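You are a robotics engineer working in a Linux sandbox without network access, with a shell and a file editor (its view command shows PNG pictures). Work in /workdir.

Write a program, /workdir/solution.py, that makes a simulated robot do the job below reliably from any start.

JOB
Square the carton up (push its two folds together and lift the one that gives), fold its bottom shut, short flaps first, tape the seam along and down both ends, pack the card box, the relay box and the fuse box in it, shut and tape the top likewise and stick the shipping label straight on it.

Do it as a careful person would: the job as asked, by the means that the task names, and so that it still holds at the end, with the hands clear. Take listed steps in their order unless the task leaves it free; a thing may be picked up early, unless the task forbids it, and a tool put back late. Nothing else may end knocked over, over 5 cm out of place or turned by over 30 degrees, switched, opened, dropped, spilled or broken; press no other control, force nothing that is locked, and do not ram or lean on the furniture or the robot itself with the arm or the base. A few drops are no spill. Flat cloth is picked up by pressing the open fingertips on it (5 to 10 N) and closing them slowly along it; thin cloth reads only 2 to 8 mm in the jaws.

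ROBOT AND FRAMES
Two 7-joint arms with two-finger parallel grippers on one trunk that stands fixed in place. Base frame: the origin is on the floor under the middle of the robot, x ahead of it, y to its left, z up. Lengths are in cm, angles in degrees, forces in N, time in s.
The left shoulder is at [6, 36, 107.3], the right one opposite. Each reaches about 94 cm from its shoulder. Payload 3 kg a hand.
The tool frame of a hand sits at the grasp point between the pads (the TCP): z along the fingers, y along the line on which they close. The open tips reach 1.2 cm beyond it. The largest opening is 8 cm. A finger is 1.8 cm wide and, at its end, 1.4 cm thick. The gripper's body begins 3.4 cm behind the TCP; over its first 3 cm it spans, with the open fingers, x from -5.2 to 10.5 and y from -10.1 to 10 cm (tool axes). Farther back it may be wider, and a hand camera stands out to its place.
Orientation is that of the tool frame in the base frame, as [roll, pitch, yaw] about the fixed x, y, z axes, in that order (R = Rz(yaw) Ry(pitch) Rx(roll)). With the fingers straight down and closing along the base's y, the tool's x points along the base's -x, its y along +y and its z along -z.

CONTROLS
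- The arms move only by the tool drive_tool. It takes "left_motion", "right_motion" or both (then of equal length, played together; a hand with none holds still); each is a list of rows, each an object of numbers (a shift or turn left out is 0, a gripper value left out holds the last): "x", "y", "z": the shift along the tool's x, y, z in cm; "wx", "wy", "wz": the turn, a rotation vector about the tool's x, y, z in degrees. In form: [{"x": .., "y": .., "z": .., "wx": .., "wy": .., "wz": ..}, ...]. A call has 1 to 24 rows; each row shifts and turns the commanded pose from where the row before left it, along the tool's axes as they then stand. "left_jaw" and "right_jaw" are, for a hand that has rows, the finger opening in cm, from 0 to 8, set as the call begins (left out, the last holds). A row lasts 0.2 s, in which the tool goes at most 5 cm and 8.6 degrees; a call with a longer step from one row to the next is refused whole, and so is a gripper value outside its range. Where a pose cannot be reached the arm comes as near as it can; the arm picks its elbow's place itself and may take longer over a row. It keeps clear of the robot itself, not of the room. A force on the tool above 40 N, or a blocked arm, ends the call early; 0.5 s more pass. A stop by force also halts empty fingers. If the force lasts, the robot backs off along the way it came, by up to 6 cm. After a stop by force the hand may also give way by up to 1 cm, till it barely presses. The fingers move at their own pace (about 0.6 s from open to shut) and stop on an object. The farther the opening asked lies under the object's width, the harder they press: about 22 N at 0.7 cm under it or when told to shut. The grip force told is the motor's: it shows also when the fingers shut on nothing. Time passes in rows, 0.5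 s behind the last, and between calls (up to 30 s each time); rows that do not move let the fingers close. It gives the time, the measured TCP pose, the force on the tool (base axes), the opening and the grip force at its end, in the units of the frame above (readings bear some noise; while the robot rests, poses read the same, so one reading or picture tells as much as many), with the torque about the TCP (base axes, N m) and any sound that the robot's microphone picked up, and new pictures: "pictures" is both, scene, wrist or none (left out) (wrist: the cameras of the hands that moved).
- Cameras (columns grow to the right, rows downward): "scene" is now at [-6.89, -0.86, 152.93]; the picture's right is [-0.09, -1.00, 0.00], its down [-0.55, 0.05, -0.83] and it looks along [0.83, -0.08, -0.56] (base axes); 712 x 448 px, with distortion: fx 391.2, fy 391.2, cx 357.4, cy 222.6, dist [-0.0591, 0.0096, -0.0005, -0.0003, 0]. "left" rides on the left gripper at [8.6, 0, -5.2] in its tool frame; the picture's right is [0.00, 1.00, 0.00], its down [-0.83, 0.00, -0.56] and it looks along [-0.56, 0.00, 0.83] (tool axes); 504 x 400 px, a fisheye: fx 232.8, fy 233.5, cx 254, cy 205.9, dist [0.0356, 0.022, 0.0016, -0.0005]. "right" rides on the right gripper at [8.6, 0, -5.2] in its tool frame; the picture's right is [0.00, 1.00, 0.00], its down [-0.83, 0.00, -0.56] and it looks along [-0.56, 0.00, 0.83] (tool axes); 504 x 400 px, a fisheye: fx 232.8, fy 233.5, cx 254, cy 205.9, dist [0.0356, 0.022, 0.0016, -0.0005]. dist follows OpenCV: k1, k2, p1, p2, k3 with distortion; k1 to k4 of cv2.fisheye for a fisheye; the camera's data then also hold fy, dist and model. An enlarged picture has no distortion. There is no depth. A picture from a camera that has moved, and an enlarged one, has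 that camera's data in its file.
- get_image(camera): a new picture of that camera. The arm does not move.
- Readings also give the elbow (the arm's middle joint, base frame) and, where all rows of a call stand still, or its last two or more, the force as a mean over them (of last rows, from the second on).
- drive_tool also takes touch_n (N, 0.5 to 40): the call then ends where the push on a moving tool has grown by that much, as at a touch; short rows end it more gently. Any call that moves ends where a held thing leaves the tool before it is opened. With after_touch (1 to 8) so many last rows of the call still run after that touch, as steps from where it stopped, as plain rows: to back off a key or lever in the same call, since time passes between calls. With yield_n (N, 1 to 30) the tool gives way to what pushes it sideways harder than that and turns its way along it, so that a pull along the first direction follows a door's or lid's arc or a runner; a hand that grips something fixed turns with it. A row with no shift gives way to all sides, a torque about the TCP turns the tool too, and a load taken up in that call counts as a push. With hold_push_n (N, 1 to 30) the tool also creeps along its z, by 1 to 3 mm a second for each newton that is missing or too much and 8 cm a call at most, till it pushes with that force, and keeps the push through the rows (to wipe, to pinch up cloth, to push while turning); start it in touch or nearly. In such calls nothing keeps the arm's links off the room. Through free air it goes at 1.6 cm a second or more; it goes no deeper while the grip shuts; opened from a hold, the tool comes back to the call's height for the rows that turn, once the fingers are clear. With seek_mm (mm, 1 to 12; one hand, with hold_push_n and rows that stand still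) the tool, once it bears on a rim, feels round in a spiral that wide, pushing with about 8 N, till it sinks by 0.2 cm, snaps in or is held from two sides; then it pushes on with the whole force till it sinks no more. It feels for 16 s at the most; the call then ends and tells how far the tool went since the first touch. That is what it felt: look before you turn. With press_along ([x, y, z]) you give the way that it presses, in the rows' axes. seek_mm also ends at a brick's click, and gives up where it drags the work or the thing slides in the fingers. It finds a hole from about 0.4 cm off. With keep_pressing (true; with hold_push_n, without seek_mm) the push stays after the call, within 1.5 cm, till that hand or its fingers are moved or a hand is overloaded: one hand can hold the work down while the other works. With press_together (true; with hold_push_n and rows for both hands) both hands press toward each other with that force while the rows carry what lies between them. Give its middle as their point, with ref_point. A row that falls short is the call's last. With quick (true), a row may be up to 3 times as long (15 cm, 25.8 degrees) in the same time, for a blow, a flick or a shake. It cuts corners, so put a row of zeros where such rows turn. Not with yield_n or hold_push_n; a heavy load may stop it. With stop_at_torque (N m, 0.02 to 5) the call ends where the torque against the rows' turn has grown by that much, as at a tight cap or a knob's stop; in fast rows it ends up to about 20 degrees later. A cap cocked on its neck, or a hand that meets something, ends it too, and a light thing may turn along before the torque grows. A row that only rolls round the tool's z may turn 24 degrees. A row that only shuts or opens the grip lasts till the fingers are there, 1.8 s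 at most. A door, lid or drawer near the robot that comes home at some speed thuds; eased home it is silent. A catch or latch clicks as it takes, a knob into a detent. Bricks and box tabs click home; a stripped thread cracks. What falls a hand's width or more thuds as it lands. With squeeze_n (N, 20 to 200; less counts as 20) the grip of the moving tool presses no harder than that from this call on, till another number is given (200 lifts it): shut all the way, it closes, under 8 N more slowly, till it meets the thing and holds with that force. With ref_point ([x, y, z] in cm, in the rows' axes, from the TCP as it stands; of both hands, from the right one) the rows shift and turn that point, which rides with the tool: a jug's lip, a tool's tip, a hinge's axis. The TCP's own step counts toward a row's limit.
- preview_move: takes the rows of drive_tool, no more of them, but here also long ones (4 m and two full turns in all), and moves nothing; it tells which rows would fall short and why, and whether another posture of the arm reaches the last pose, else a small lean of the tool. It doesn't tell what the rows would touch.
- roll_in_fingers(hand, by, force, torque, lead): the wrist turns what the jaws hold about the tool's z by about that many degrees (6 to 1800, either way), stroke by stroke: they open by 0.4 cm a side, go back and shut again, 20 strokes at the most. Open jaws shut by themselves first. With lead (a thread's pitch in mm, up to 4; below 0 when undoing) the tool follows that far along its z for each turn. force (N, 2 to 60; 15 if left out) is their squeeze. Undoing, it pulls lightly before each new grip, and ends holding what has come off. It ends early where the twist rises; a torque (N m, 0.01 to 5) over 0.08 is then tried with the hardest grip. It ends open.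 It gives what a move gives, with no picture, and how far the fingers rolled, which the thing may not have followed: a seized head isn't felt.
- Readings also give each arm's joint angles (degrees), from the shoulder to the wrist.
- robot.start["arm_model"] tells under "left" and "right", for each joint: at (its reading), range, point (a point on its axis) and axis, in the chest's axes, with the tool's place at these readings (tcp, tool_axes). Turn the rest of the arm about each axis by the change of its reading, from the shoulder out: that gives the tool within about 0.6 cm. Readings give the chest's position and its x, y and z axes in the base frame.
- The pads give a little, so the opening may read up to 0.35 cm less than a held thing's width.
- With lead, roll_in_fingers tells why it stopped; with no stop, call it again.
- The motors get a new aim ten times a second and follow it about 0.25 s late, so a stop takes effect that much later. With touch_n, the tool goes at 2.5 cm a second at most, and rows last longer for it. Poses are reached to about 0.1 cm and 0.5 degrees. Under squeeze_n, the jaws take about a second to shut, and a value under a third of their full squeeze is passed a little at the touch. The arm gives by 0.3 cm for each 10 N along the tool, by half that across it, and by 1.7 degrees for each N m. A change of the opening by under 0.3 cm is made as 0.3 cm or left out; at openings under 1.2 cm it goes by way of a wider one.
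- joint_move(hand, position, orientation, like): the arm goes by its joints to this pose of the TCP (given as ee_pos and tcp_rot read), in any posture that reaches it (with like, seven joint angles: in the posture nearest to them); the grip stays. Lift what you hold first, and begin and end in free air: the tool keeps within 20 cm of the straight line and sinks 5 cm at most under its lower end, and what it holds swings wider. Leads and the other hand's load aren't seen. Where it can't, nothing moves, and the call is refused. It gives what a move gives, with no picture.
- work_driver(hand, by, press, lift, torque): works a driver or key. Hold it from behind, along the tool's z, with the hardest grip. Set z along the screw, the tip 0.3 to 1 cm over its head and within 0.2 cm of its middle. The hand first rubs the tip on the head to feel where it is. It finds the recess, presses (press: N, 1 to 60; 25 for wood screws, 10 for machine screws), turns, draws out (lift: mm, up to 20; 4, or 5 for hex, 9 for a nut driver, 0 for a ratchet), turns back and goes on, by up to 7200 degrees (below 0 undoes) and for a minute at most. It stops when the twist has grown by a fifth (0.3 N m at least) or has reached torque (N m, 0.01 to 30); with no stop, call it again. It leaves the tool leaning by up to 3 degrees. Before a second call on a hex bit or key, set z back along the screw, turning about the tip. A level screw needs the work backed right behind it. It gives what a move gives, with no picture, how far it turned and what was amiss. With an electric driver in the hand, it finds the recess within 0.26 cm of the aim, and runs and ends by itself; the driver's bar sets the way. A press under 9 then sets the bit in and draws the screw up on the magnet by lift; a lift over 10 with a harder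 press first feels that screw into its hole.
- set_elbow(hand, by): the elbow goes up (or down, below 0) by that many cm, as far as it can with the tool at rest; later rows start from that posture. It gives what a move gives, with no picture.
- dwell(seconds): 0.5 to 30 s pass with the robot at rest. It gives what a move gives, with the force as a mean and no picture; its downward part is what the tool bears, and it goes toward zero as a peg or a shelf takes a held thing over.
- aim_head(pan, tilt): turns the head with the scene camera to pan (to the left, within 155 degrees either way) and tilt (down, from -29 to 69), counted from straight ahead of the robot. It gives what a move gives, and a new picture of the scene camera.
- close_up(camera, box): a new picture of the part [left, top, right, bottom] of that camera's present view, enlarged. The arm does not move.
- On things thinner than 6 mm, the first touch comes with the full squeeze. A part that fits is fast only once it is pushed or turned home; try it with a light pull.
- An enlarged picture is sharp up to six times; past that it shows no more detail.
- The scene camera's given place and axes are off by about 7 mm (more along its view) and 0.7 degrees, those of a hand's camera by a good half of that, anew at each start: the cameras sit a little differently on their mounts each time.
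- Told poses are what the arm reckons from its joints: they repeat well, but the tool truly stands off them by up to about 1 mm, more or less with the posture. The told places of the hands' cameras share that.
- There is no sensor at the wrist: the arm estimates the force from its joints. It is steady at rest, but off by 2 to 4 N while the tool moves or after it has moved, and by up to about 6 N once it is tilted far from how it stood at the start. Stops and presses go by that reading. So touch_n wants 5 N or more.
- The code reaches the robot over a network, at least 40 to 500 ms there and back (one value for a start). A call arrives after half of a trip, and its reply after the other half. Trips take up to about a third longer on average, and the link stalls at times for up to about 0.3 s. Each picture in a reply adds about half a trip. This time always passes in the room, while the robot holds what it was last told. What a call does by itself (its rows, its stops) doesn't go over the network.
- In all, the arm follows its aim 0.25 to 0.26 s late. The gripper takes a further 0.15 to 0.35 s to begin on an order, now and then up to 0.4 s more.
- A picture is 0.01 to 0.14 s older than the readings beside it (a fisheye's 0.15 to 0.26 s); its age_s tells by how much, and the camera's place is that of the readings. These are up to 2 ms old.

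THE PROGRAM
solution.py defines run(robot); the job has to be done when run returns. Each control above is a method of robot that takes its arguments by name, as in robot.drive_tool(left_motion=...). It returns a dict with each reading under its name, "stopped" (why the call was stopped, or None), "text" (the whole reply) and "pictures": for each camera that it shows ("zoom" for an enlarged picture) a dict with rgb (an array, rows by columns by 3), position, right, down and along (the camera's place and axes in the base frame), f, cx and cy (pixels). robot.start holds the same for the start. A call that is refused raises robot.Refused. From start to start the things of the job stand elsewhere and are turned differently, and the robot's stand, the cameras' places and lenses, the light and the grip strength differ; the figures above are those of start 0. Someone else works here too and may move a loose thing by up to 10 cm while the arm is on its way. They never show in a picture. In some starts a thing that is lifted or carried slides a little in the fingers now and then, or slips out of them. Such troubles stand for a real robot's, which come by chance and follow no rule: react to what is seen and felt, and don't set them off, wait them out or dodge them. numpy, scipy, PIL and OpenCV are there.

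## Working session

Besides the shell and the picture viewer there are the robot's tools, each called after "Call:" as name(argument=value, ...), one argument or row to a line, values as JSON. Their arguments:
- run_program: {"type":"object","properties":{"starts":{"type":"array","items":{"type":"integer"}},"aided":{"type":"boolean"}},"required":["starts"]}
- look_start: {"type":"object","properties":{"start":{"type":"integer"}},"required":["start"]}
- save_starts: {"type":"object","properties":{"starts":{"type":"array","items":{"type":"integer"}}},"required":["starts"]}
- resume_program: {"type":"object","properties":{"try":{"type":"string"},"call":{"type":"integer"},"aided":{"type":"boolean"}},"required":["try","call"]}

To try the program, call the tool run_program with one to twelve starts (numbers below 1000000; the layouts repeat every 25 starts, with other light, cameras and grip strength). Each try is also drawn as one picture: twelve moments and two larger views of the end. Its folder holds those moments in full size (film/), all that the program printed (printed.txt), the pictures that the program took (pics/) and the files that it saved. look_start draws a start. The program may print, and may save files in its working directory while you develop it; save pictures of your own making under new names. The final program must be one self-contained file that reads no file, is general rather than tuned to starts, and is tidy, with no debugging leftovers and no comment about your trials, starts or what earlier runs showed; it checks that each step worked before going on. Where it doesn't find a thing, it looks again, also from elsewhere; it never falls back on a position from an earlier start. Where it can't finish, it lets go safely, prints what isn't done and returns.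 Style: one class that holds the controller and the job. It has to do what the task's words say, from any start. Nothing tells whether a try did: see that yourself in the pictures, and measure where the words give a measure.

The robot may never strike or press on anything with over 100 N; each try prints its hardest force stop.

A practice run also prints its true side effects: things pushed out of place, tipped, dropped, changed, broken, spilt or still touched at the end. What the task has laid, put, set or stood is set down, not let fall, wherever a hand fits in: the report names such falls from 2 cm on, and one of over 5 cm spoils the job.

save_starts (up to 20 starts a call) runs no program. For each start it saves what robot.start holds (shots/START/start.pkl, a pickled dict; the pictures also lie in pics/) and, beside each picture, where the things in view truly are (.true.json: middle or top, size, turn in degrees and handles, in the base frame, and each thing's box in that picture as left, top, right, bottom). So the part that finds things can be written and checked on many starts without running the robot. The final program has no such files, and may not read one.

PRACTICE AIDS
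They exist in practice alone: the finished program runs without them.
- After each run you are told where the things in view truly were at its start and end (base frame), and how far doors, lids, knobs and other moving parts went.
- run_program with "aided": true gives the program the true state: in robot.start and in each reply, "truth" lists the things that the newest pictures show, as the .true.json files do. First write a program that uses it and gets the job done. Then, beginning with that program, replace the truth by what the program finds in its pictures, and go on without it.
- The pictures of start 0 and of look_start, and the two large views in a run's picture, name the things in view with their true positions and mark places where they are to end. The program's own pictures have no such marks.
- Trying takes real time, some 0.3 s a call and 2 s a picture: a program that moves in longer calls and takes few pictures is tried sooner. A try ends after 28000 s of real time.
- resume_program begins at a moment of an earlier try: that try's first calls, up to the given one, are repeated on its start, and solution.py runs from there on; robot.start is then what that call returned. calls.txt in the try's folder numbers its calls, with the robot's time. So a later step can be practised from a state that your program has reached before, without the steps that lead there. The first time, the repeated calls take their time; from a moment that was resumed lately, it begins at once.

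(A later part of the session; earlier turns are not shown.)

```bash
cd /workdir; cat src/d_ctl.py
```

```text
# ---------------------------------------------------------------- the robot at work

class Packer:
    """Drives the two arms through the job. A step that goes wrong raises RuntimeError."""

    def __init__(self, robot):
        self.robot, self.reading, self.heard = robot, robot.start, ''
        self.aim = {hand: self.pose(hand) for hand in HANDS}
        self.mounts = {camera: np.zeros(6) for camera in (LEFT, RIGHT, 'scene')}
        self.grey, self.head = {}, None
        self.things = {}                # x, y and yaw of what stands on the table
        self.rolled = dict.fromkeys(ZONES, 0)   # how far each thing has rolled about its length
        self.load = None                # what has been taken up and not yet put down
        self.rim = None                 # the height of the carton's upper hinges, once it stands
        self.angles = vec(2, 0, 0, 0, 0)    # the angle between its walls, and those of its upper flaps
        self.rest = {}                  # each hand's force reading before it began to press
        self.front = self.left_edge = self.bench = self.gun_home = None

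    # ------------------------------------------------------------ moving

    def pose(self, hand):
        turn = Rotation.from_euler('xyz', self.reading[hand + '_tcp_rot'], degrees=True)
        return vec(*self.reading[hand + '_ee_pos']), turn.as_matrix()

    def force(self, hand):
        return vec(*self.reading[hand + '_ft_force'])

    def opening(self, hand):
        return self.reading[hand + '_grip_width']

    def holds(self, hand):
        return self.reading[hand + '_finger_force'] > 5 and self.opening(hand) > 1

    def call(self, control, **arguments):
        reply = getattr(self.robot, control)(**arguments)
        if 'left_ee_pos' in reply:
            self.reading = reply
        self.heard += ' '.join(line for line in reply['text'].split('\n') if 'heard:' in line)
        return reply

    def move(self, ways, frame=(0, 0, 0), step=4.0, turn=8.0, jaws=None, touch=None, **extras):
        """Takes the hands together through their lists of poses, which are given in frame.

        With touch, a push of that size ends the move. Returns whether the move came to its end.
        """
        tracks = {hand: [self.aim[hand]] for hand in ways}
        for goals in zip(*ways.values()):
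            legs = {hand: (tracks[hand][-1], within(frame, goal)) for hand, goal in zip(ways, goals)}
            count = int(max(max(np.linalg.norm(a[0] - b[0]) / step, np.linalg.norm(turn_between(a[1], b[1])) / turn)
                            for a, b in legs.values())) + 1
            for hand, (a, b) in legs.items():
                tracks[hand] += [between(a, b, (i + 1) / count) for i in range(count)]
        for first in range(0, len(tracks[hand]) - 1, 24):
            arguments = dict(extras, touch_n=touch) if touch else dict(extras)
            for hand, track in tracks.items():
                part = track[first:first + 25]
                rows = [map(float, (*(b[0] - a[0]) @ a[1], *turn_between(a[1], b[1]))) for a, b in zip(part, part[1:])]
                arguments[hand + '_motion'] = [dict(zip(('x', 'y', 'z', 'wx', 'wy', 'wz'), row)) for row in rows]
                if jaws is not None:
                    arguments[hand + '_jaw'] = float(jaws)
                self.aim[hand] = part[-1]
            stopped = self.call('drive_tool', **arguments)['stopped']
            for hand in tracks:
                lag = np.linalg.norm(self.aim[hand][0] - self.pose(hand)[0]) - 0.06 * np.linalg.norm(self.force(hand))
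                if stopped or lag > 3 or f'{hand} hand out of reach' in self.reading['text']:
                    self.aim[hand] = self.pose(hand)
                if lag > 3 and not stopped:
                    raise RuntimeError(f'the {hand} hand fell short')
            if stopped and not (touch and 'force' in stopped):
                raise RuntimeError(stopped)
            if stopped:
                return False
        return True

    def together(self, way, **options):
        return self.move({hand: way(hand) for hand in HANDS}, **options)

    def lift(self, hand, by, **options):
        return self.move({hand: [raised(self.aim[hand], by)]}, **options)

    def grip(self, hand, opening, force=200):
        self.move({hand: [self.aim[hand]] * 5}, jaws=opening, squeeze_n=force)

    def clasp(self, hand, name, width, force=200, slack=0.5):
        """Closes the hand. Returns whether it holds a thing of that width."""
        self.grip(hand, width - 1 if force < 200 else 0, force)
        self.load = name
        return -0.5 < self.opening(hand) - width < slack

    def release(self, hand, wider):
        if not self.holds(hand):
            raise RuntimeError(f'the {self.load} is no longer in the hand')
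        self.grip(hand, min(self.opening(hand) + wider, 8))
        self.load = None

    def aloft(self, hand, pose):
        """The pose lifted clear of all that is on the table, and drawn in as far as the arm's reach needs."""
        ceiling = max(100, skeleton(self.carton(vec(0, 0, 0)))[:, 2].max() + 9)
        place = vec(*pose[0][:2], max(pose[0][2], ceiling))
        while stretch(hand, (place, pose[1])) > 0.98:
            place -= unit(from_shoulder(hand, place) * (1, 1, 0))
        return place, pose[1]

    def swing(self, hand, pose):
        """Goes to the pose by the joints, into the arm's usual posture. Returns False if the arm finds no way."""
        try:
            self.call('joint_move', hand=hand, position=pose[0].tolist(), like=vec(*usual_posture(hand, pose)).tolist(),
                      orientation=Rotation.from_matrix(pose[1]).as_euler('xyz', degrees=True).tolist())
        except self.robot.Refused:
            return False
        if self.reading['stopped']:
            self.aim[hand] = self.pose(hand)
            raise RuntimeError(self.reading['stopped'])
        self.aim[hand] = pose
        return True

    def reach(self, hand, pose, jaws=None):
        """Goes up, over and down to the pose."""
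        up, over = self.aloft(hand, self.aim[hand]), self.aloft(hand, pose)
        if up[0][2] > self.aim[hand][0][2] + 0.5:
            self.move({hand: [up]})
        if not self.swing(hand, over):
            self.swing(hand, ((self.aim[hand][0] + over[0]) / 2, over[1]))
            if not self.swing(hand, over):
                self.move({hand: [over]})
        if jaws is not None or np.linalg.norm(over[0] - pose[0]) > 0.1:
            self.move({hand: [pose]}, jaws=jaws)

    def visit(self, hand, spot):
        pose = self.aloft(hand, (vec(*spot[:3]), rz(spot[3]) @ DOWN))
        if np.linalg.norm(pose[0] - self.aim[hand][0]) > 1:
            self.reach(hand, pose)

    def park(self, *hands):
        for hand in hands or HANDS:
            self.visit(hand, PARK[hand])

    def pressing(self, ways, frame):
        """The mean force with which the hands press along their ways, which are given in frame."""
        return np.mean([(self.rest[hand] - self.force(hand)) @ rz(frame[2]) @ way for hand, way in ways.items()])

    def press(self, ways, pose, frame, force, most, depth=0.0):
        """Moves the hands on by pose(hand, depth) till they press along their ways with the force. Returns that depth."""
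        if not depth:
            self.rest = {hand: self.force(hand) for hand in ways}
        while depth < most:
            self.move({hand: [pose(hand, depth)] for hand in ways}, frame, step=0.6)
            missing = force - self.pressing(ways, frame)
            if missing < 1:
                return depth
            depth += np.clip(missing / 25, 0.1, 0.6)
        raise RuntimeError('the carton is not where it was seen')

    def let_go(self):
        """Sets down what the hands still hold and takes them clear."""
        self.aim = {hand: self.pose(hand) for hand in HANDS}
        if (self.force(LEFT) - self.force(RIGHT))[1] > 14:
            self.together(lambda hand: [raised(self.aim[hand], -12)], step=1, touch=8)
        for hand in filter(self.holds, HANDS):
            if self.aim[hand][0][0] < self.front:
                (x, _, z), axes = self.aim[hand]
                y = 15 if hand == LEFT else RACK[1]
                self.move({hand: [(vec(x, y, max(z, 98) + 5), axes), (vec(RACK[0], y, max(z, 98) + 5), axes)]}, step=2)
            self.lift(hand, TABLE - self.aim[hand][0][2], step=1, touch=8)
            self.grip(hand, min(self.opening(hand) + 1.5, 8))
        self.together(lambda hand: [backed(self.aim[hand], 5)], step=1, touch=15)
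        self.park()

    # ------------------------------------------------------------ looking

    def view(self, picture, camera):
        axes = np.column_stack([picture['right'], picture['down'], picture['along']])
        image = cv2.GaussianBlur(np.float32(picture['rgb']), (0, 0), 0.7)
        if camera in HANDS:     # leave out the lens's dark rim and the fingers
            row, column = np.indices(image.shape[:2])
            image[(np.hypot(column - picture['cx'], row - picture['cy']) > 255) | (row > 262)] = np.nan
        view = dict(picture, camera=camera, axes=Rotation.from_matrix(axes).as_matrix(), image=image)
        if camera not in self.grey:
            self.grey[camera] = np.float32(table_grey(view, self.mounts))
        image /= self.grey[camera]
        return view

    def look(self, hand):
        self.call('dwell', seconds=0.5)
        return self.view(self.call('get_image', camera=hand)['pictures'][hand], hand)

    def zoom(self, points):
        """An enlarged picture from the head that shows the points."""
        spots = np.column_stack(pixels(self.head, self.mounts, np.array(points, float)))
        box = np.clip([spots.min(0) - 12, spots.max(0) + 12], 0, self.head['rgb'].shape[1::-1])
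        return self.view(self.call('close_up', camera='scene', box=[int(b) for b in box.flat])['pictures']['zoom'], 'scene')

    def carton(self, pose):
        """The carton's parts in its present shape. Five angles after x, y and yaw stand for another shape."""
        corner, *flaps = pose[3:] if len(pose) > 3 else self.angles
        return standing_carton(pose, self.rim, corner, flaps) if self.rim else lying_carton(pose, corner)

    def size(self, name):
        return abs(rx(self.rolled[name])) @ BOXES[name]

    def solid(self, name, pose):
        """All parts of a thing that lies at the pose."""
        if name in BOXES:
            return on_table([cuboid(self.size(name)[2] / 2 * UP, self.size(name) / 2)], pose)
        if name == 'gun':
            return np.vstack(gun_parts(vec(*pose[:2], GUN_Z), rz(pose[2])))
        return self.carton(pose) if name == 'carton' else feeder_parts(pose)

    def shapes(self, name, pose):
        """The parts by which a thing is recognised, each with its colour."""
        if name == 'gun':
            return [(np.vstack(gun_parts(vec(*pose[:2], GUN_Z), rz(pose[2]))[:3:2]), 'red')]
        if name == 'label':
            return [(sheet_parts(LABEL, pose, TABLE + FEEDER[2]), 'white')]
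        if name == 'relay box':
            return [(sheet_parts(self.size(name), pose, TABLE + self.size(name)[2]), 'white')]
        shapes = [(self.solid(name, pose), COLOURS[name])]
        if name == 'card box' and not self.rolled[name]:
            shapes.append((sheet_parts((3.7, 3.2), moved(pose, 5), TABLE + BOXES[name][2]), 'white'))
        return shapes

    def bulk(self, *but):
        """The parts of everything on the table but the named things."""
        return np.vstack([np.zeros((0, 3, 4)), *(self.solid(*thing) for thing in self.things.items() if thing[0] not in but)])

    def settle(self, name, views, guess):
        """Fits a thing's pose to the views, starting from a guess. Returns how well it fits, or 0 if it isn't there."""
        if name == 'carton' and self.rim:
            guess = (*guess, *self.angles)
        pose, share = refine(views, self.mounts, lambda trial: self.shapes(name, trial), guess,
                             (3, 3, 15, 2, 4, 4, 4, 4)[:len(guess)], (1.5, 0.6, 0.3), self.bulk(name))
        if share < 0.55:
            return 0
        self.things[name] = pose[:3]
        return share

    def locate(self, name, view):
        """Searches a view for a thing. A box that has slipped may lie on any side."""
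        def match(roll):
            self.rolled[name] = roll
            pose, score = search(view, self.mounts, lambda trial: self.shapes(name, trial), zone, yaws, self.bulk(name))
            return score > 0.3 and self.settle(name, [view], pose)

        *zone, yaws = ZONES[name]
        if name == 'carton' and name in self.things:
            yaws = np.add(yaws, self.things[name][2])
        return match(max((0, 90, 180), key=match) if name == self.load else self.rolled[name])

    def find(self, name):
        """Looks for a thing with the head: where it was, then all round. Failing that, the hands look."""
        self.park()
        if name in self.things and name != self.load:
            view = self.zoom(np.vstack([skeleton(parts) for parts, _ in self.shapes(name, self.things[name])]))
            if self.settle(name, [view], self.things[name]):
                return
        reach = skeleton(self.shapes(name, vec(0, 0, 0))[0][0])
        corners = [reach + (x, y, 0) for x, y in itertools.product(*ZONES[name][:2])]
        if self.locate(name, self.zoom(np.vstack(corners))):
            return
        for hand, spots in LOOKOUTS.items():
            found = any(self.visit(hand, spot) or self.locate(name, self.look(hand)) for spot in spots)
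            self.park(hand)
            if found:
                return
        raise RuntimeError(f'the {name} is not to be seen')

    def stayed(self, name, *hands):
        """A last look from the hands before they close in. Returns False if the thing is elsewhere by now."""
        before, aims = self.things[name], dict(self.aim)
        seen = self.settle(name, [self.look(hand) for hand in hands], before)
        if not seen:
            self.find(name)
        shift = self.things[name] - before
        same = np.hypot(*shift[:2]) < 1.2 and abs(wrap(shift[2])) < 6
        if same and not seen:
            for hand in hands:
                self.reach(hand, aims[hand])
        return same

    def approach(self, name, poses, jaws):
        """Brings the hands to their poses in a thing's frame, anew if it has been moved. Returns that frame."""
        for _ in range(4):
            for hand, pose in poses.items():
                self.reach(hand, within(self.things[name], pose), jaws)
            if self.stayed(name, *poses):
                return self.things[name]
        raise RuntimeError(f'the {name} does not stay in its place')

    def expect(self, *flaps):
        """Checks that each flap has left its old place and shows at its new angle."""
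        old, self.angles = self.angles, vec(90, *flaps)
        self.find('carton')
        before, after = self.carton((*self.things['carton'], *old)), self.carton(self.things['carton'])
        view = self.zoom(skeleton(np.vstack([before, after])))
        for parts, others, there in ((before, after, False), (after, before, True)):
            for part in parts:
                points = np.vstack([skeleton(part[None] * (size, size, size, 1)) for size in (0.3, 0.55, 0.8)])
                points = points[~pierced(grown(others, 0.5), eye_of(view, self.mounts)[0], points)]
                if len(points) > 12:
                    brown = np.nanmean(likeness(colours_at(view, self.mounts, points[None]), 'brown'))
                    if brown < 0.6 if there else brown > 0.9:
                        raise RuntimeError('a flap is not as it should be')

    def calibrate(self):
        """Learns how the cameras sit on their mounts from seven views of the flat carton."""
        def mounts(numbers):
            return dict(self.mounts, left=numbers[:6], right=numbers[6:12])

        self.park()
        self.head = self.view(self.call('aim_head', pan=-14, tilt=42)['pictures']['scene'], 'scene')
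        views = []
        for hand, spots in LOOKOUTS.items():
            for spot in spots:
                self.visit(hand, spot)
                views.append(self.look(hand))
            self.park(hand)
        *zone, yaws = ZONES['carton']
        pose, _ = max((search(view, self.mounts, lambda trial: self.shapes('carton', trial), zone, yaws)
                       for view in views[::3]), key=lambda result: result[1])
        numbers, share = refine(views, mounts, lambda trial: self.shapes('carton', trial[12:]),
                                (*np.zeros(12), *pose), (*[0.25] * 12, 5, 5, 10), (2, 0.8, 0.4))
        flat = self.shapes('carton', numbers[12:])
        head, head_share = refine([self.zoom(skeleton(flat[0][0]))], lambda trial: {'scene': trial}, lambda _: flat,
                                  np.zeros(6), (0.4, 0.4, 0.7, 0.6, 0.6, 0.6), (6, 3, 1, 0.4))
        if min(share, head_share) < 0.85:
            raise RuntimeError('the pictures of the flat carton do not agree')
        self.mounts, self.things['carton'] = dict(mounts(numbers), scene=head), numbers[12:]

    def survey(self):
        """Finds the table's front and left edges and all things, and chooses the place of work."""
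        self.calibrate()
        profile = np.nanmedian(colours_at(self.head, self.mounts, floor_plan((49, -12), (140, 350), 0.1))[..., 1], 1)
        self.front = 49 + 0.1 * np.argmax(profile[:-6] - profile[6:])
        profile = np.nanmedian(colours_at(self.head, self.mounts, floor_plan((60, 24), (300, 280), 0.1))[..., 1], 0)
        self.left_edge = 23.3 + 0.1 * np.argmin(profile)
        farther = np.clip(self.front - 54.7, 0, 1.5)
        self.bench = vec(67.5 + farther, -20, -6 - 2.7 * farther)
        for name in list(ZONES)[1:]:
            self.find(name)
        self.gun_home = self.things['gun']
```

```bash
cd /workdir; cat src/e_box.py src/f_erect.py src/g_fold.py
```

```text
    # ------------------------------------------------------------ handling the boxes

    def room(self, poses, opening, *but):
        """The least gap between a hand in these poses and the things."""
        others = self.bulk(*but)
        return min(gap(hand_parts(pose, opening), others) for pose in poses)

    def free_opening(self, hand, name, pose, grasp, room):
        """The widest opening with which the hand has room for this grasp of the box at pose, or None."""
        target, width = within(pose, grasp), self.size(name)[1]
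        if reachable(hand, target) and reachable(hand, raised(target, 11)):
            for opening in (8, width + 2, width + 0.9):
                if (self.room([raised(target, z) for z in (0, 3, 6)], opening, name) >= room
                        and gap(hand_parts(target, opening), self.solid(name, pose)) > 0.3):
                    return opening
        return None

    def free_spots(self, name, wanted):
        """Wanted places for a box that leave room for the fingers, from the handiest on."""
        now, others, size = self.things[name], self.bulk(name), self.size(name)
        spots = [vec(x, y, now[2] + wrap(yaw - now[2], 180)) for x in np.arange(self.front + 3, 90, 1.5)
                 for y in np.arange(self.left_edge - 3, -12, -1.5) for yaw in (0, 45, 90, 135)]
        for spot in sorted(spots, key=lambda s: np.hypot(*(s - now)[:2]) + abs(s[2] - now[2]) / 30 + max(s[0] - 70, 0)):
            x, y, _ = abs(rz(spot[2])) @ size / 2
            if spot[0] - x > self.front - 1 and spot[1] + y < self.left_edge:
                free = gap(on_table([cuboid(UP, size / 2 + (0, 1.5, 0))], spot), others) > 1.2
                if free and all(wanted(name, spot + (error, error, 0)) for error in (-0.5, 0.5)):
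                    yield spot

    def route(self, name, grasp, spot, heights):
        """The poses that take a box to the spot at the lowest of the heights at which it gets by, or None."""
        now, others = self.things[name], self.bulk(name)
        stations = np.linspace(now, spot, int(np.hypot(*(spot - now)[:2]) / 2 + abs(spot[2] - now[2]) / 15) + 2)
        for height in heights:
            way = [raised(within(station, grasp), height) for station in stations]
            boxes = [placed(self.solid(name, station), height * UP, np.eye(3)) for station in stations[1:]]
            if min(gap(box, others) for box in boxes) > 0.7 and self.room(way[1:], self.size(name)[1], name) > 0.4:
                return way
        return None

    def plan_shift(self, names, wanted, lifted=True):
        """The easiest way to carry, or else drag, one of the boxes to a spot where it is wanted, or None."""
        spots = {name: list(itertools.islice(self.free_spots(name, wanted), 150 if lifted else 25)) for name in names}
        for room, hand, name in itertools.product((0.8, 0.2), HANDS, names):
            now = self.things[name]
            for grasp in box_grasps(self.size(name), lifted):
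                opening = self.free_opening(hand, name, now, grasp, room)
                for spot in spots[name] if opening else ():
                    twist = wrist_angle(hand, within(spot, grasp)) - wrist_angle(hand, within(now, grasp))
                    if abs(twist) < 150 and self.free_opening(hand, name, spot, grasp, 0.6):
                        heights = (1.5, 4.6, 9, 20) if lifted else (0.3,)
                        if self.route(name, grasp, spot, heights):
                            return hand, name, grasp, opening, spot, heights
        return None

    def plan_unblocking(self, name):
        """A move that frees a box which can't be lifted where it lies: of a neighbour, or a drag of the box itself."""
        def apart(other, pose):
            return gap(self.solid(other, pose), self.solid(name, self.things[name])) > 5

        def handy(_, pose):
            plain = itertools.islice(box_grasps(self.size(name), True), 2)
            return any(self.free_opening(LEFT, name, pose, grasp, 1) for grasp in plain)

        near = [other for other in BOXES if other != name and other in self.things and not apart(other, self.things[other])]
        return (self.plan_shift(near, lambda other, pose: apart(other, pose) and self.out_of_the_way(other, pose))
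                or self.plan_shift([name], handy, lifted=False))

    def take(self, hand, name, grasp, opening):
        """Closes the hand on a box. Returns False, with the hand clear, if the box has been moved."""
        self.reach(hand, raised(within(self.things[name], grasp), 6.5), opening)
        if not self.stayed(name, hand):
            return False
        target, width = within(self.things[name], grasp), self.size(name)[1]
        if self.move({hand: [raised(target, 4), target]}, step=1, touch=8):
            if self.clasp(hand, name, width, 20, 0.5 + 6 * abs(grasp[1][0, 1])):
                return True
            self.grip(hand, opening)
        self.lift(hand, 11)
        self.find(name)
        self.load = None
        return False

    def carry(self, hand, name, grasp, spot, heights):
        """Takes the held box to the spot and sets it down."""
        way = self.route(name, grasp, spot, heights) or [self.aim[hand]]
        self.move({hand: way + [raised(within(spot, grasp), heights[0])]}, step=2.5)
        self.move({hand: [raised(within(spot, grasp), -0.1)]}, step=0.8, touch=8)
        self.things[name] = spot
        self.release(hand, 1.1)
        self.lift(hand, 11, step=2.5)

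    def shift(self, names, wanted):
        """Moves those of the boxes that aren't where they are wanted(name, pose)."""
        for _ in range(3 * len(names) + 3):
            astray = [name for name in names if not wanted(name, self.things[name])]
            if not astray:
                return
            plan = self.plan_shift(astray, wanted) or next(filter(None, map(self.plan_unblocking, astray)), None)
            if not plan:
                raise RuntimeError(f'there is no way to move the {astray[0]}')
            hand, name, grasp, opening, spot, heights = plan
            self.park(RIGHT if hand == LEFT else LEFT)
            if self.take(hand, name, grasp, opening):
                self.carry(hand, name, grasp, spot, heights)
                self.stayed(name, hand)
        raise RuntimeError('a box does not stay where it is needed')
    # ------------------------------------------------------------ erecting the carton

    def flat_goal(self):
        return vec(self.front + 8.5, -16, 0)

    def out_of_the_way(self, name, pose):
        """Whether a box leaves room for the carton and for the left hand that works on it."""
        goal = self.flat_goal()
        lane = on_table([cuboid((0, 22, 2), (3.5, 13, 2)), cuboid((1, 0, 2), (14, 18, 2))], goal)
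        fold = on_table([cuboid((-3, HALF_L, 2), (11, 1.5, 2))], self.things['carton'])
        return gap(self.solid(name, pose), np.vstack([lane, fold])) > 1.5

    def slide_flat(self):
        """Clamps the flat carton between the closed fingertips and slides it within easy reach."""
        def fingertips(hand, inward, z=TABLE + 0.3):
            return at_fold(hand, offset, inward + BOARD * (abs(offset) > HALF_H), z, roll=15)

        def merit(x, hand):
            pose = at_fold(hand, x, -1, TABLE + 0.3, roll=15)
            poses = [within(flat, pose) for flat in np.linspace(self.things['carton'], goal, 4)]
            return min(self.room(poses, 0, 'carton'), 1) - abs(x) / 20 - 50 * max(stretch(hand, poses[0]) - 0.99, 0)

        # The carton creeps a little in the clamp, so the hands go on that much farther.
        goal = moved(self.flat_goal(), np.clip(self.flat_goal()[0] - self.things['carton'][0], -1.2, 1.2))
        offset = max((0, -3, 3, -8, 8, -11), key=lambda x: min(merit(x, hand) for hand in HANDS))
        for hand in HANDS:
            self.reach(hand, within(self.things['carton'], fingertips(hand, -1, TABLE + 11)), 0)
        if not self.stayed('carton', *HANDS):
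            return
        flat = self.things['carton']
        self.together(lambda hand: [fingertips(hand, -1, TABLE + 4)], frame=flat, step=2.5)
        if self.together(lambda hand: [fingertips(hand, -1)], frame=flat, step=1, touch=8):
            inward = self.press(INWARD, fingertips, flat, 10, 1.5)
            way = np.linspace(flat, goal, 8)
            self.together(lambda hand: [within(station, fingertips(hand, inward)) for station in way], step=1.2, turn=3)
            self.together(lambda hand: [fingertips(hand, -1)], frame=goal, step=1)
            self.things['carton'] = self.flat_goal()
        self.together(lambda hand: [raised(self.aim[hand], 11)], step=2.5)

    def prepare_flat(self):
        """Makes room, brings the flat carton to its place and leaves the hands over its folds."""
        for _ in range(6):
            self.shift(list(BOXES), self.out_of_the_way)
            if (abs(self.things['carton'] - self.flat_goal()) > (2.2, 2, 4)).any():
                self.slide_flat()
                continue
            for hand in HANDS:
                self.reach(hand, within(self.things['carton'], at_fold(hand, 0, -1, TABLE + 11)), 5)
            if self.stayed('carton', *HANDS):
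                return
        raise RuntimeError('the flat carton does not come to its place')

    def square_up(self):
        """Pushes the two folds together, lifts the right one, which gives, and swings it over the top."""
        def low(hand, inward):
            return at_fold(hand, 0, inward, TABLE + (0.3 if hand == LEFT else 0.8))

        def swung(hand, angle):
            if hand == LEFT:
                tilt, back = np.interp(angle, (45, 75), (8, 20)), np.interp(angle, (30, 60, 88, 102), (0, 0.4, 0.8, 13))
                return at_fold(hand, 0, -back, TABLE + 0.3 + 0.015 * tilt + np.interp(angle, (88, 102), (0, 5)), tilt)
            radius = 2 * HALF_W - np.interp(angle, (22, 45, 80, 100), (0, 0.3, 0.3, 0.6))
            return at_fold(hand, 0, 2 * HALF_W - radius * cos(angle) - BOARD * sin(angle),
                           TABLE + BOARD * (1 - cos(angle)) + radius * sin(angle))

        for push in (24, 28, 32):
            self.prepare_flat()
            flat = self.things['carton']
            self.together(lambda hand: [raised(low(hand, -1), 4)], frame=flat, step=2.5)
            if not self.together(lambda hand: [low(hand, -1)], frame=flat, step=1, touch=8):
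                raise RuntimeError('something lies beside the folds')
            self.press(INWARD, low, flat, push, 3)
            self.lift(RIGHT, 3, step=0.3)
            self.together(lambda hand: [swung(hand, angle) for angle in range(18, 103, 7)], frame=flat, step=1.2)
            # Folded card springs back: bend it on to its stop, then let it come back slowly.
            self.move({RIGHT: [swung(RIGHT, angle) for angle in (109, 116, 123)]}, flat, step=1.2)
            self.move({RIGHT: [swung(RIGHT, angle) for angle in (130, 137, 144)]}, flat, step=0.5, touch=12)
            self.move({RIGHT: [swung(RIGHT, angle) for angle in range(123, 66, -7)]}, flat, step=0.5, touch=10)
            self.lift(RIGHT, 6, step=1.5)
            self.park()
            view = self.zoom(skeleton(lying_carton(flat, 60)))
            numbers, share = refine([view], self.mounts, lambda trial: [(lying_carton(trial, trial[3]), 'brown')],
                                    (*flat, 75), (3, 3, 10, 20), (3, 1.2, 0.5), self.bulk('carton'))
            if share > 0.6 and numbers[3] > 58:
                self.things['carton'], self.angles[0] = numbers[:3], numbers[3]
                return
            self.find('carton')
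        raise RuntimeError('the carton does not open')

    def hands_beside(self, pose, jaws, margin):
        """Brings both hands to pose(hand, inward) in the carton's frame, a little short of its walls."""
        for _ in range(4):
            carton = self.things['carton']
            for hand in HANDS:
                self.reach(hand, self.aloft(hand, (within(carton, pose(hand, -9))[0], leaning(hand, 0))), jaws)
            if self.stayed('carton', *HANDS):
                carton = self.things['carton']
                self.together(lambda hand: [raised(pose(hand, -margin - 1), 16), raised(pose(hand, -margin), 6)], frame=carton)
                if self.together(lambda hand: [pose(hand, -margin)], frame=carton, step=1, touch=10):
                    return carton
                self.together(lambda hand: [raised(self.aim[hand], 16)], step=2)
        raise RuntimeError('the hands do not get beside the carton')

    def hoist(self, held, frame):
        """Clamps the carton between the hands and lifts it off the table. Returns how far in they press."""
        inward = max(self.press(INWARD, held, frame, 12, 2.5), 0.6)
        self.together(lambda hand: [held(hand, inward), raised(held(hand, inward), 4)], frame=frame, step=1)
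        return self.press(INWARD, lambda hand, depth: raised(held(hand, depth), 4), frame, 12, inward + 1.2, inward)

    def set_down(self, held, inward, frame):
        """Lowers the clamped carton till the hands are at held(hand, inward), and takes them away."""
        if self.pressing(INWARD, frame) < 4:
            raise RuntimeError('the carton has left the hands')
        self.together(lambda hand: [raised(held(hand, inward), 2)], frame=frame, step=2)
        self.together(lambda hand: [held(hand, inward)], frame=frame, step=0.4)
        self.together(lambda hand: [held(hand, -3)], frame=frame, step=0.7)
        self.together(lambda hand: [raised(held(hand, -7.5), 21)], frame=frame)

    def stand_up(self):
        """Squeezes the tube square between both hands and stands it on its top flaps."""
        def held(hand, inward, z=TABLE + 11.2, roll=-90, y=-11.2 * cos(self.angles[0]) / sin(self.angles[0])):
            return sideways(hand, vec(0, y, z), roll, HALF_L + BOARD - inward)

        if not self.rim:
            inward = self.hoist(held, self.hands_beside(held, np.interp(self.angles[0], (60, 72), (4, 7)), 4))
            goal = vec(min(self.front + 12.8, 70.5) + 2.35, self.bench[1], 0)
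            self.together(lambda hand: [held(hand, inward, TABLE + 22, roll, 0) for roll in range(-90, 1, 15)],
                          frame=goal, step=2, turn=6)
            self.set_down(lambda hand, depth: held(hand, depth, TABLE + 13.5, 0, 0), inward, goal)
            self.things['carton'], self.rim, self.angles[0] = moved(goal, -2.35, 0, 90), BOTTOM_RIM, 90
        self.find('carton')


    # ------------------------------------------------------------ folding the bottom

    def fold_short_flaps(self):
        """Folds both short flaps far past flat with the inner fingers, since they spring back by nearly half."""
        def fork(hand, inward, up):
            place = vec(SIDE[hand] * (HALF_L + 5.5 - inward), 0, BOTTOM_RIM - BOARD + up + TIP)
            return place, rz(-90) @ DOWN

        carton = self.approach('carton', {hand: fork(hand, -5, 14) for hand in HANDS}, 8)
        for way in (((-3, 6.5), (2, 6), (3, 3.5), (3.3, -3.6), (2, -3.6)), ((3.3, -3.6), (3.3, 5), (0, 14))):
            self.together(lambda hand: [fork(hand, *station) for station in way], frame=carton, step=1)
        self.expect(0, 90, 0, 90)

    def spin(self):
        """Turns the carton by a long flap till its seam points away from the robot."""
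        grasp = vec(0, -HALF_W - BOARD / 2, BOTTOM_RIM + FLAP - 1.3), DOWN
        carton = self.approach('carton', {RIGHT: raised(grasp, 6)}, 4)
        self.move({RIGHT: [grasp]}, carton, step=1.5)
        self.grip(RIGHT, 0)
        self.move({RIGHT: [within(station, grasp) for station in np.linspace(carton, self.bench, 18)]}, turn=6)
        self.things['carton'] = self.bench
        self.grip(RIGHT, 4)
        self.lift(RIGHT, 6)
        self.find('carton')
        if (abs(self.things['carton'] - self.bench) > (2, 3, 8)).any():
            raise RuntimeError('the carton has not followed the hand')

    def fold_long_flaps(self):
        """Presses both long flaps flat, so that they stay about half shut."""
        def pushing(hand, angle):
            return on_flap(hand, BOTTOM_RIM, angle, 35, 0, 5.5)

        carton = self.approach('carton', {hand: raised(pushing(hand, -50), 10) for hand in HANDS}, 6)
        for angles in (range(-50, 96, 13), (95,), range(80, -11, -15)):
            self.together(lambda hand: [pushing(hand, angle) for angle in angles], frame=carton, step=1.5)
        self.expect(45, 90, 45, 90)
```

```bash
cd /workdir; cat src/h_gun.py src/h_tape.py
```

```text
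    # ------------------------------------------------------------ handling the gun

    def close_on_gun(self, hand, grasp, side=0):
        """Goes the last bit to a grasp of the handle and closes the hand."""
        if not (self.move({hand: [grasp]}, step=1, touch=10) and self.clasp(hand, 'gun', 2.2 + 0.8 * abs(sin(side)))):
            self.grip(hand, 6)
            raise RuntimeError('the gun is not in the hand')

    def grip_gun(self, grasp):
        gun = self.approach('gun', {RIGHT: (grasp[0] + (-4, 0, 11), grasp[1])}, 5)
        self.move({RIGHT: [raised(grasp, 4)]}, gun, step=2)
        self.close_on_gun(RIGHT, within(gun, grasp))

    def slide_gun(self, goal):
        self.grip_gun(on_handle(-10))
        self.move({RIGHT: [on_handle(-10)]}, goal, step=0.7, turn=3)
        self.things['gun'] = goal
        self.release(RIGHT, 3)
        self.lift(RIGHT, 11, step=2)

    def slide_gun_home(self):
        self.find('gun')
        if (abs(self.things['gun'] - self.gun_home) > (1.5, 1.5, 10)).any():
            self.slide_gun(self.gun_home)
            self.find('gun')

    def spot_gun(self):
        """The place and axes of the gun, however it lies."""
        def shapes(trial):
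            return list(zip(gun_parts(place + trial[:3], turned(axes, trial[3:])), ('red', 'orange')))

        low, high = vec(self.front - 3, -88, TABLE), vec(100, -15, TABLE + 24)
        self.park()
        views = [self.zoom(list(itertools.product(*zip(low, high))))]
        views += [self.visit(RIGHT, spot) or self.look(RIGHT) for spot in GUN_LOOKOUTS]
        place, axes = guess_gun(views, self.mounts, low, high)
        hidden = np.vstack([self.bulk('gun'), gun_parts(place, axes)[3][1:]])
        fit, share = refine(views, self.mounts, shapes, np.zeros(6), (1, 1, 1, 15, 8, 8), (2, 1.2, 0.6, 0.3), hidden)
        if share < 0.6:
            raise RuntimeError('the gun is not to be seen')
        return place + fit[:3], turned(axes, fit[3:])

    def plan_gun_grasp(self, place, axes):
        """The handiest grasp of the gun as it lies, and the numbers that make it up."""
        def grasp(option):
            point, tool = handle_grasp(*option)
            return place + axes @ point, axes @ tool

        def cost(option):
            along, _, flip, side = option
            return 100 * grasp(option)[1][2, 2] - 4 * along + 10 * bool(side) + 30 * (bool(side) != bool(flip))

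        others = np.vstack([self.bulk('gun'), [cuboid((80, -30, TABLE - 2), (40, 70, 2))]])
        for option in sorted(itertools.product((-5.5, -8, -11), (19, 0), (0, 180), (0, 90, 180, -90)), key=cost):
            way = [backed(grasp(option), by) for by in (0, 5, 10)]
            if (way[0][1][2, 2] < -0.55 and all(reachable(RIGHT, pose) for pose in way)
                    and min(gap(hand_parts(pose, 5), others) for pose in way) > 0.3
                    and gap(hand_parts(way[0], 5), np.vstack(gun_parts(place, axes))) > 0.1):
                return way[0], option
        raise RuntimeError('there is no way to pick the gun up')

    def turn_gun_over(self, along, side):
        """Lets the left hand hold the gun by the handle's end and turn it, and takes it again from its right side."""
        def end(turn, up=0):
            return hanging[0] + (14.2 + along + up) * UP, rz((70 if side > 0 else -110) - turn) @ DOWN

        start = self.aim[RIGHT]
        corner, hanging = (vec(HANDOVER[0], -52, HANDOVER[2]), start[1]), (vec(*HANDOVER), rz(-20) @ rx(90) @ start[1])
        self.reach(LEFT, end(0, 9), 6)
        self.move({RIGHT: [corner, hanging]}, step=2.5, turn=6)
        self.close_on_gun(LEFT, end(0), side)
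        self.grip(RIGHT, 6)
        self.move({RIGHT: [backed(hanging, 12)]}, step=1.5)
        self.move({LEFT: [end(side / 2), end(side)]}, turn=5)
        self.close_on_gun(RIGHT, hanging)
        self.grip(LEFT, 6)
        self.lift(LEFT, 9, step=2)
        self.move({RIGHT: [corner, start]}, step=2.5, turn=6)

    def retrieve_gun(self):
        """Picks the fallen gun up and lays it out the right way up, in stages if the wrist needs them."""
        def level(yaw, z):
            return vec(*RACK, z), rz(yaw) @ handle_grasp(along, pitch, flip, 0)[1]

        for _ in range(5):
            place, axes = self.spot_gun()
            if axes[2, 2] > 0.97 and axes[0, 0] > 0.85 and place[0] > self.front + 10 and place[1] < -55:
                self.things['gun'] = vec(*place[:2], math.degrees(math.asin(axes[1, 0])))
                return
            grasp, (along, pitch, flip, side) = self.plan_gun_grasp(place, axes)
            self.reach(RIGHT, backed(grasp, 10), 5)
            self.close_on_gun(RIGHT, grasp, side)
            yaw, z = -90 * bool(side or flip), grasp[0][2] + 15
            self.move({RIGHT: [raised(grasp, 15), (vec(*RACK, z), grasp[1]), level(30 - flip, z), level(yaw, z)]},
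                      step=2.5, turn=6)
            if side and flip and along > -6:
                self.turn_gun_over(along, side)
            self.move({RIGHT: [level(yaw, GUN_Z)]}, step=1, touch=8)
            self.grip(RIGHT, 5)
            self.lift(RIGHT, 11, step=2)
        raise RuntimeError('the gun does not come to lie right')

    # ------------------------------------------------------------ taping

    def sealed(self):
        """Whether tape shows on both sides of the seam, all along the top and down the near wall."""
        way = [(x, 0.2) for x in np.linspace(11, -11.5, 10)] + [(-HALF_L - BOARD, z) for z in (-1, -2.3, -3.6)]
        points = np.array([[within(self.things['carton'], (vec(x, y, self.rim + z), DOWN))[0] for x, z in way]
                           for y in (-5, -0.8, 0.8, 5)])
        r, _, b = np.moveaxis(colours_at(self.zoom(points.reshape(-1, 3)), self.mounts, points), -1, 0)
        warmth = (r - b) / (r + b + 0.15)
        return (warmth[1:3] > np.median(warmth[::3]) + 0.11).all()

    def tape(self):
        """Fetches the gun, tapes the seam and lays the gun back."""
        self.park()
        if not self.sealed():
            self.find('gun')
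            for _ in range(3):
                handle = within(self.things['gun'], on_handle())
                excess = 70 * (stretch(RIGHT, handle) - 0.99)
                if excess > 0.7:
                    self.slide_gun(self.things['gun'] - excess * unit(from_shoulder(RIGHT, handle[0]) * (1, 1, 0)))
            self.grip_gun(on_handle())
            try:
                self.lay_tape()
            finally:
                if self.holds(RIGHT):
                    self.lay_gun_back()
        self.expect(90, 90, 90, 90)
        if not self.sealed():
            raise RuntimeError('the tape does not cover the seam')

    def lay_gun_back(self):
        """Draws the gun off the carton sideways, which parts the tape, and lays it where it was."""
        (place, axes), gun, bench = self.aim[RIGHT], self.things['gun'], rz(self.bench[2])
        if place[1] > self.bench[1] - 12:
            off = vec(math.copysign(2.5, place[0] - self.bench[0]), 0, 1)
            self.move({RIGHT: [(place + bench @ off, axes), (place + bench @ (off + (0, -17, 3)), axes)]}, step=1.5)
        self.move({RIGHT: [raised(on_handle(), 10), raised(on_handle(), 3)]}, gun, step=3, turn=6)
        self.move({RIGHT: [on_handle()]}, gun, step=0.7, touch=10)
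        self.release(RIGHT, 3)
        self.lift(RIGHT, 11, step=2)

    def lay_tape(self):
        """Rolls the tape up the far wall, along the seam and down the near wall."""
        def roll(*stations, twist=0, step=0.8):
            self.heard = ''
            self.move({RIGHT: [taping(x, top + z, lean, twist, slid) for x, z, lean in stations]}, carton, step, 4)

        def astride(z):
            return tip_at(vec(-7.7, 0, top + z), rz(-35) @ ry(-32) @ DOWN, 0.9)

        def aside(z):
            return tip_at(vec(min(71 - carton[0], 4), 5.8, top + z), leaning(LEFT, 35), 0.9)

        top, end, slid = self.rim + 0.2, HALF_L + BOARD + 1.2, 0.0
        self.reach(LEFT, within(self.things['carton'], astride(9)), 8)
        self.settle('carton', [self.look(LEFT)], self.things['carton'])
        carton = self.things['carton']
        self.move({LEFT: [astride(-0.4)]}, carton, step=1)
        self.move({RIGHT: [raised(self.aim[RIGHT], 14), within(moved(carton, 0, -18), taping(-3, top + 11, 0))]}, step=3)
        roll((4, 11, 0), (end + 0.8, 4, 0), step=3)
        roll((end + 0.8, -LEG, -1), (end, -LEG, -1), step=1.5)
        for twist in (4, 7, 10):
            roll((end, -LEG, -1), twist=twist)
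            roll((end, -0.7, -1), twist=twist, step=0.5)
            if 'rip' in self.heard:
                break
        else:
            raise RuntimeError('the tape does not take')
        roll((end + 0.2, -0.7, 0), (end + 0.2, 1, 0), (end - 1, 2, 0), (end - 2.7, 2, 0))
        slid = 0.9 - self.press({RIGHT: -UP}, lambda _, depth: taping(end - 2.7, top + 1.8 - depth, 0), carton, 9, 2)
        roll((end - 2.1, 0.9, 0), (2.5, 0.9, 0))
        self.move({LEFT: [astride(4), (vec(-7, 12, top + 8), rz(-55) @ ry(-32) @ DOWN), aside(5)]}, carton)
        self.move({LEFT: [aside(-0.5)]}, carton, step=1, jaws=6)
        roll((-4, 0.9, 0), (2 - end, 0.9, 10))
        roll(*[(1.5 - end, 1.6, lean) for lean in (15, 30, 45, 60, 75, 90)], (-end - 0.4, 1, 97), (-end - 0.4, -1, 97), step=2)
        x = -end - 0.4 + self.press({RIGHT: vec(1, 0, 0)}, lambda _, depth: taping(depth - end - 0.4, top - 1, 97, 0, slid),
                                    carton, 8, 2.5)
        roll((x, -LEG, 97), step=0.5)
```

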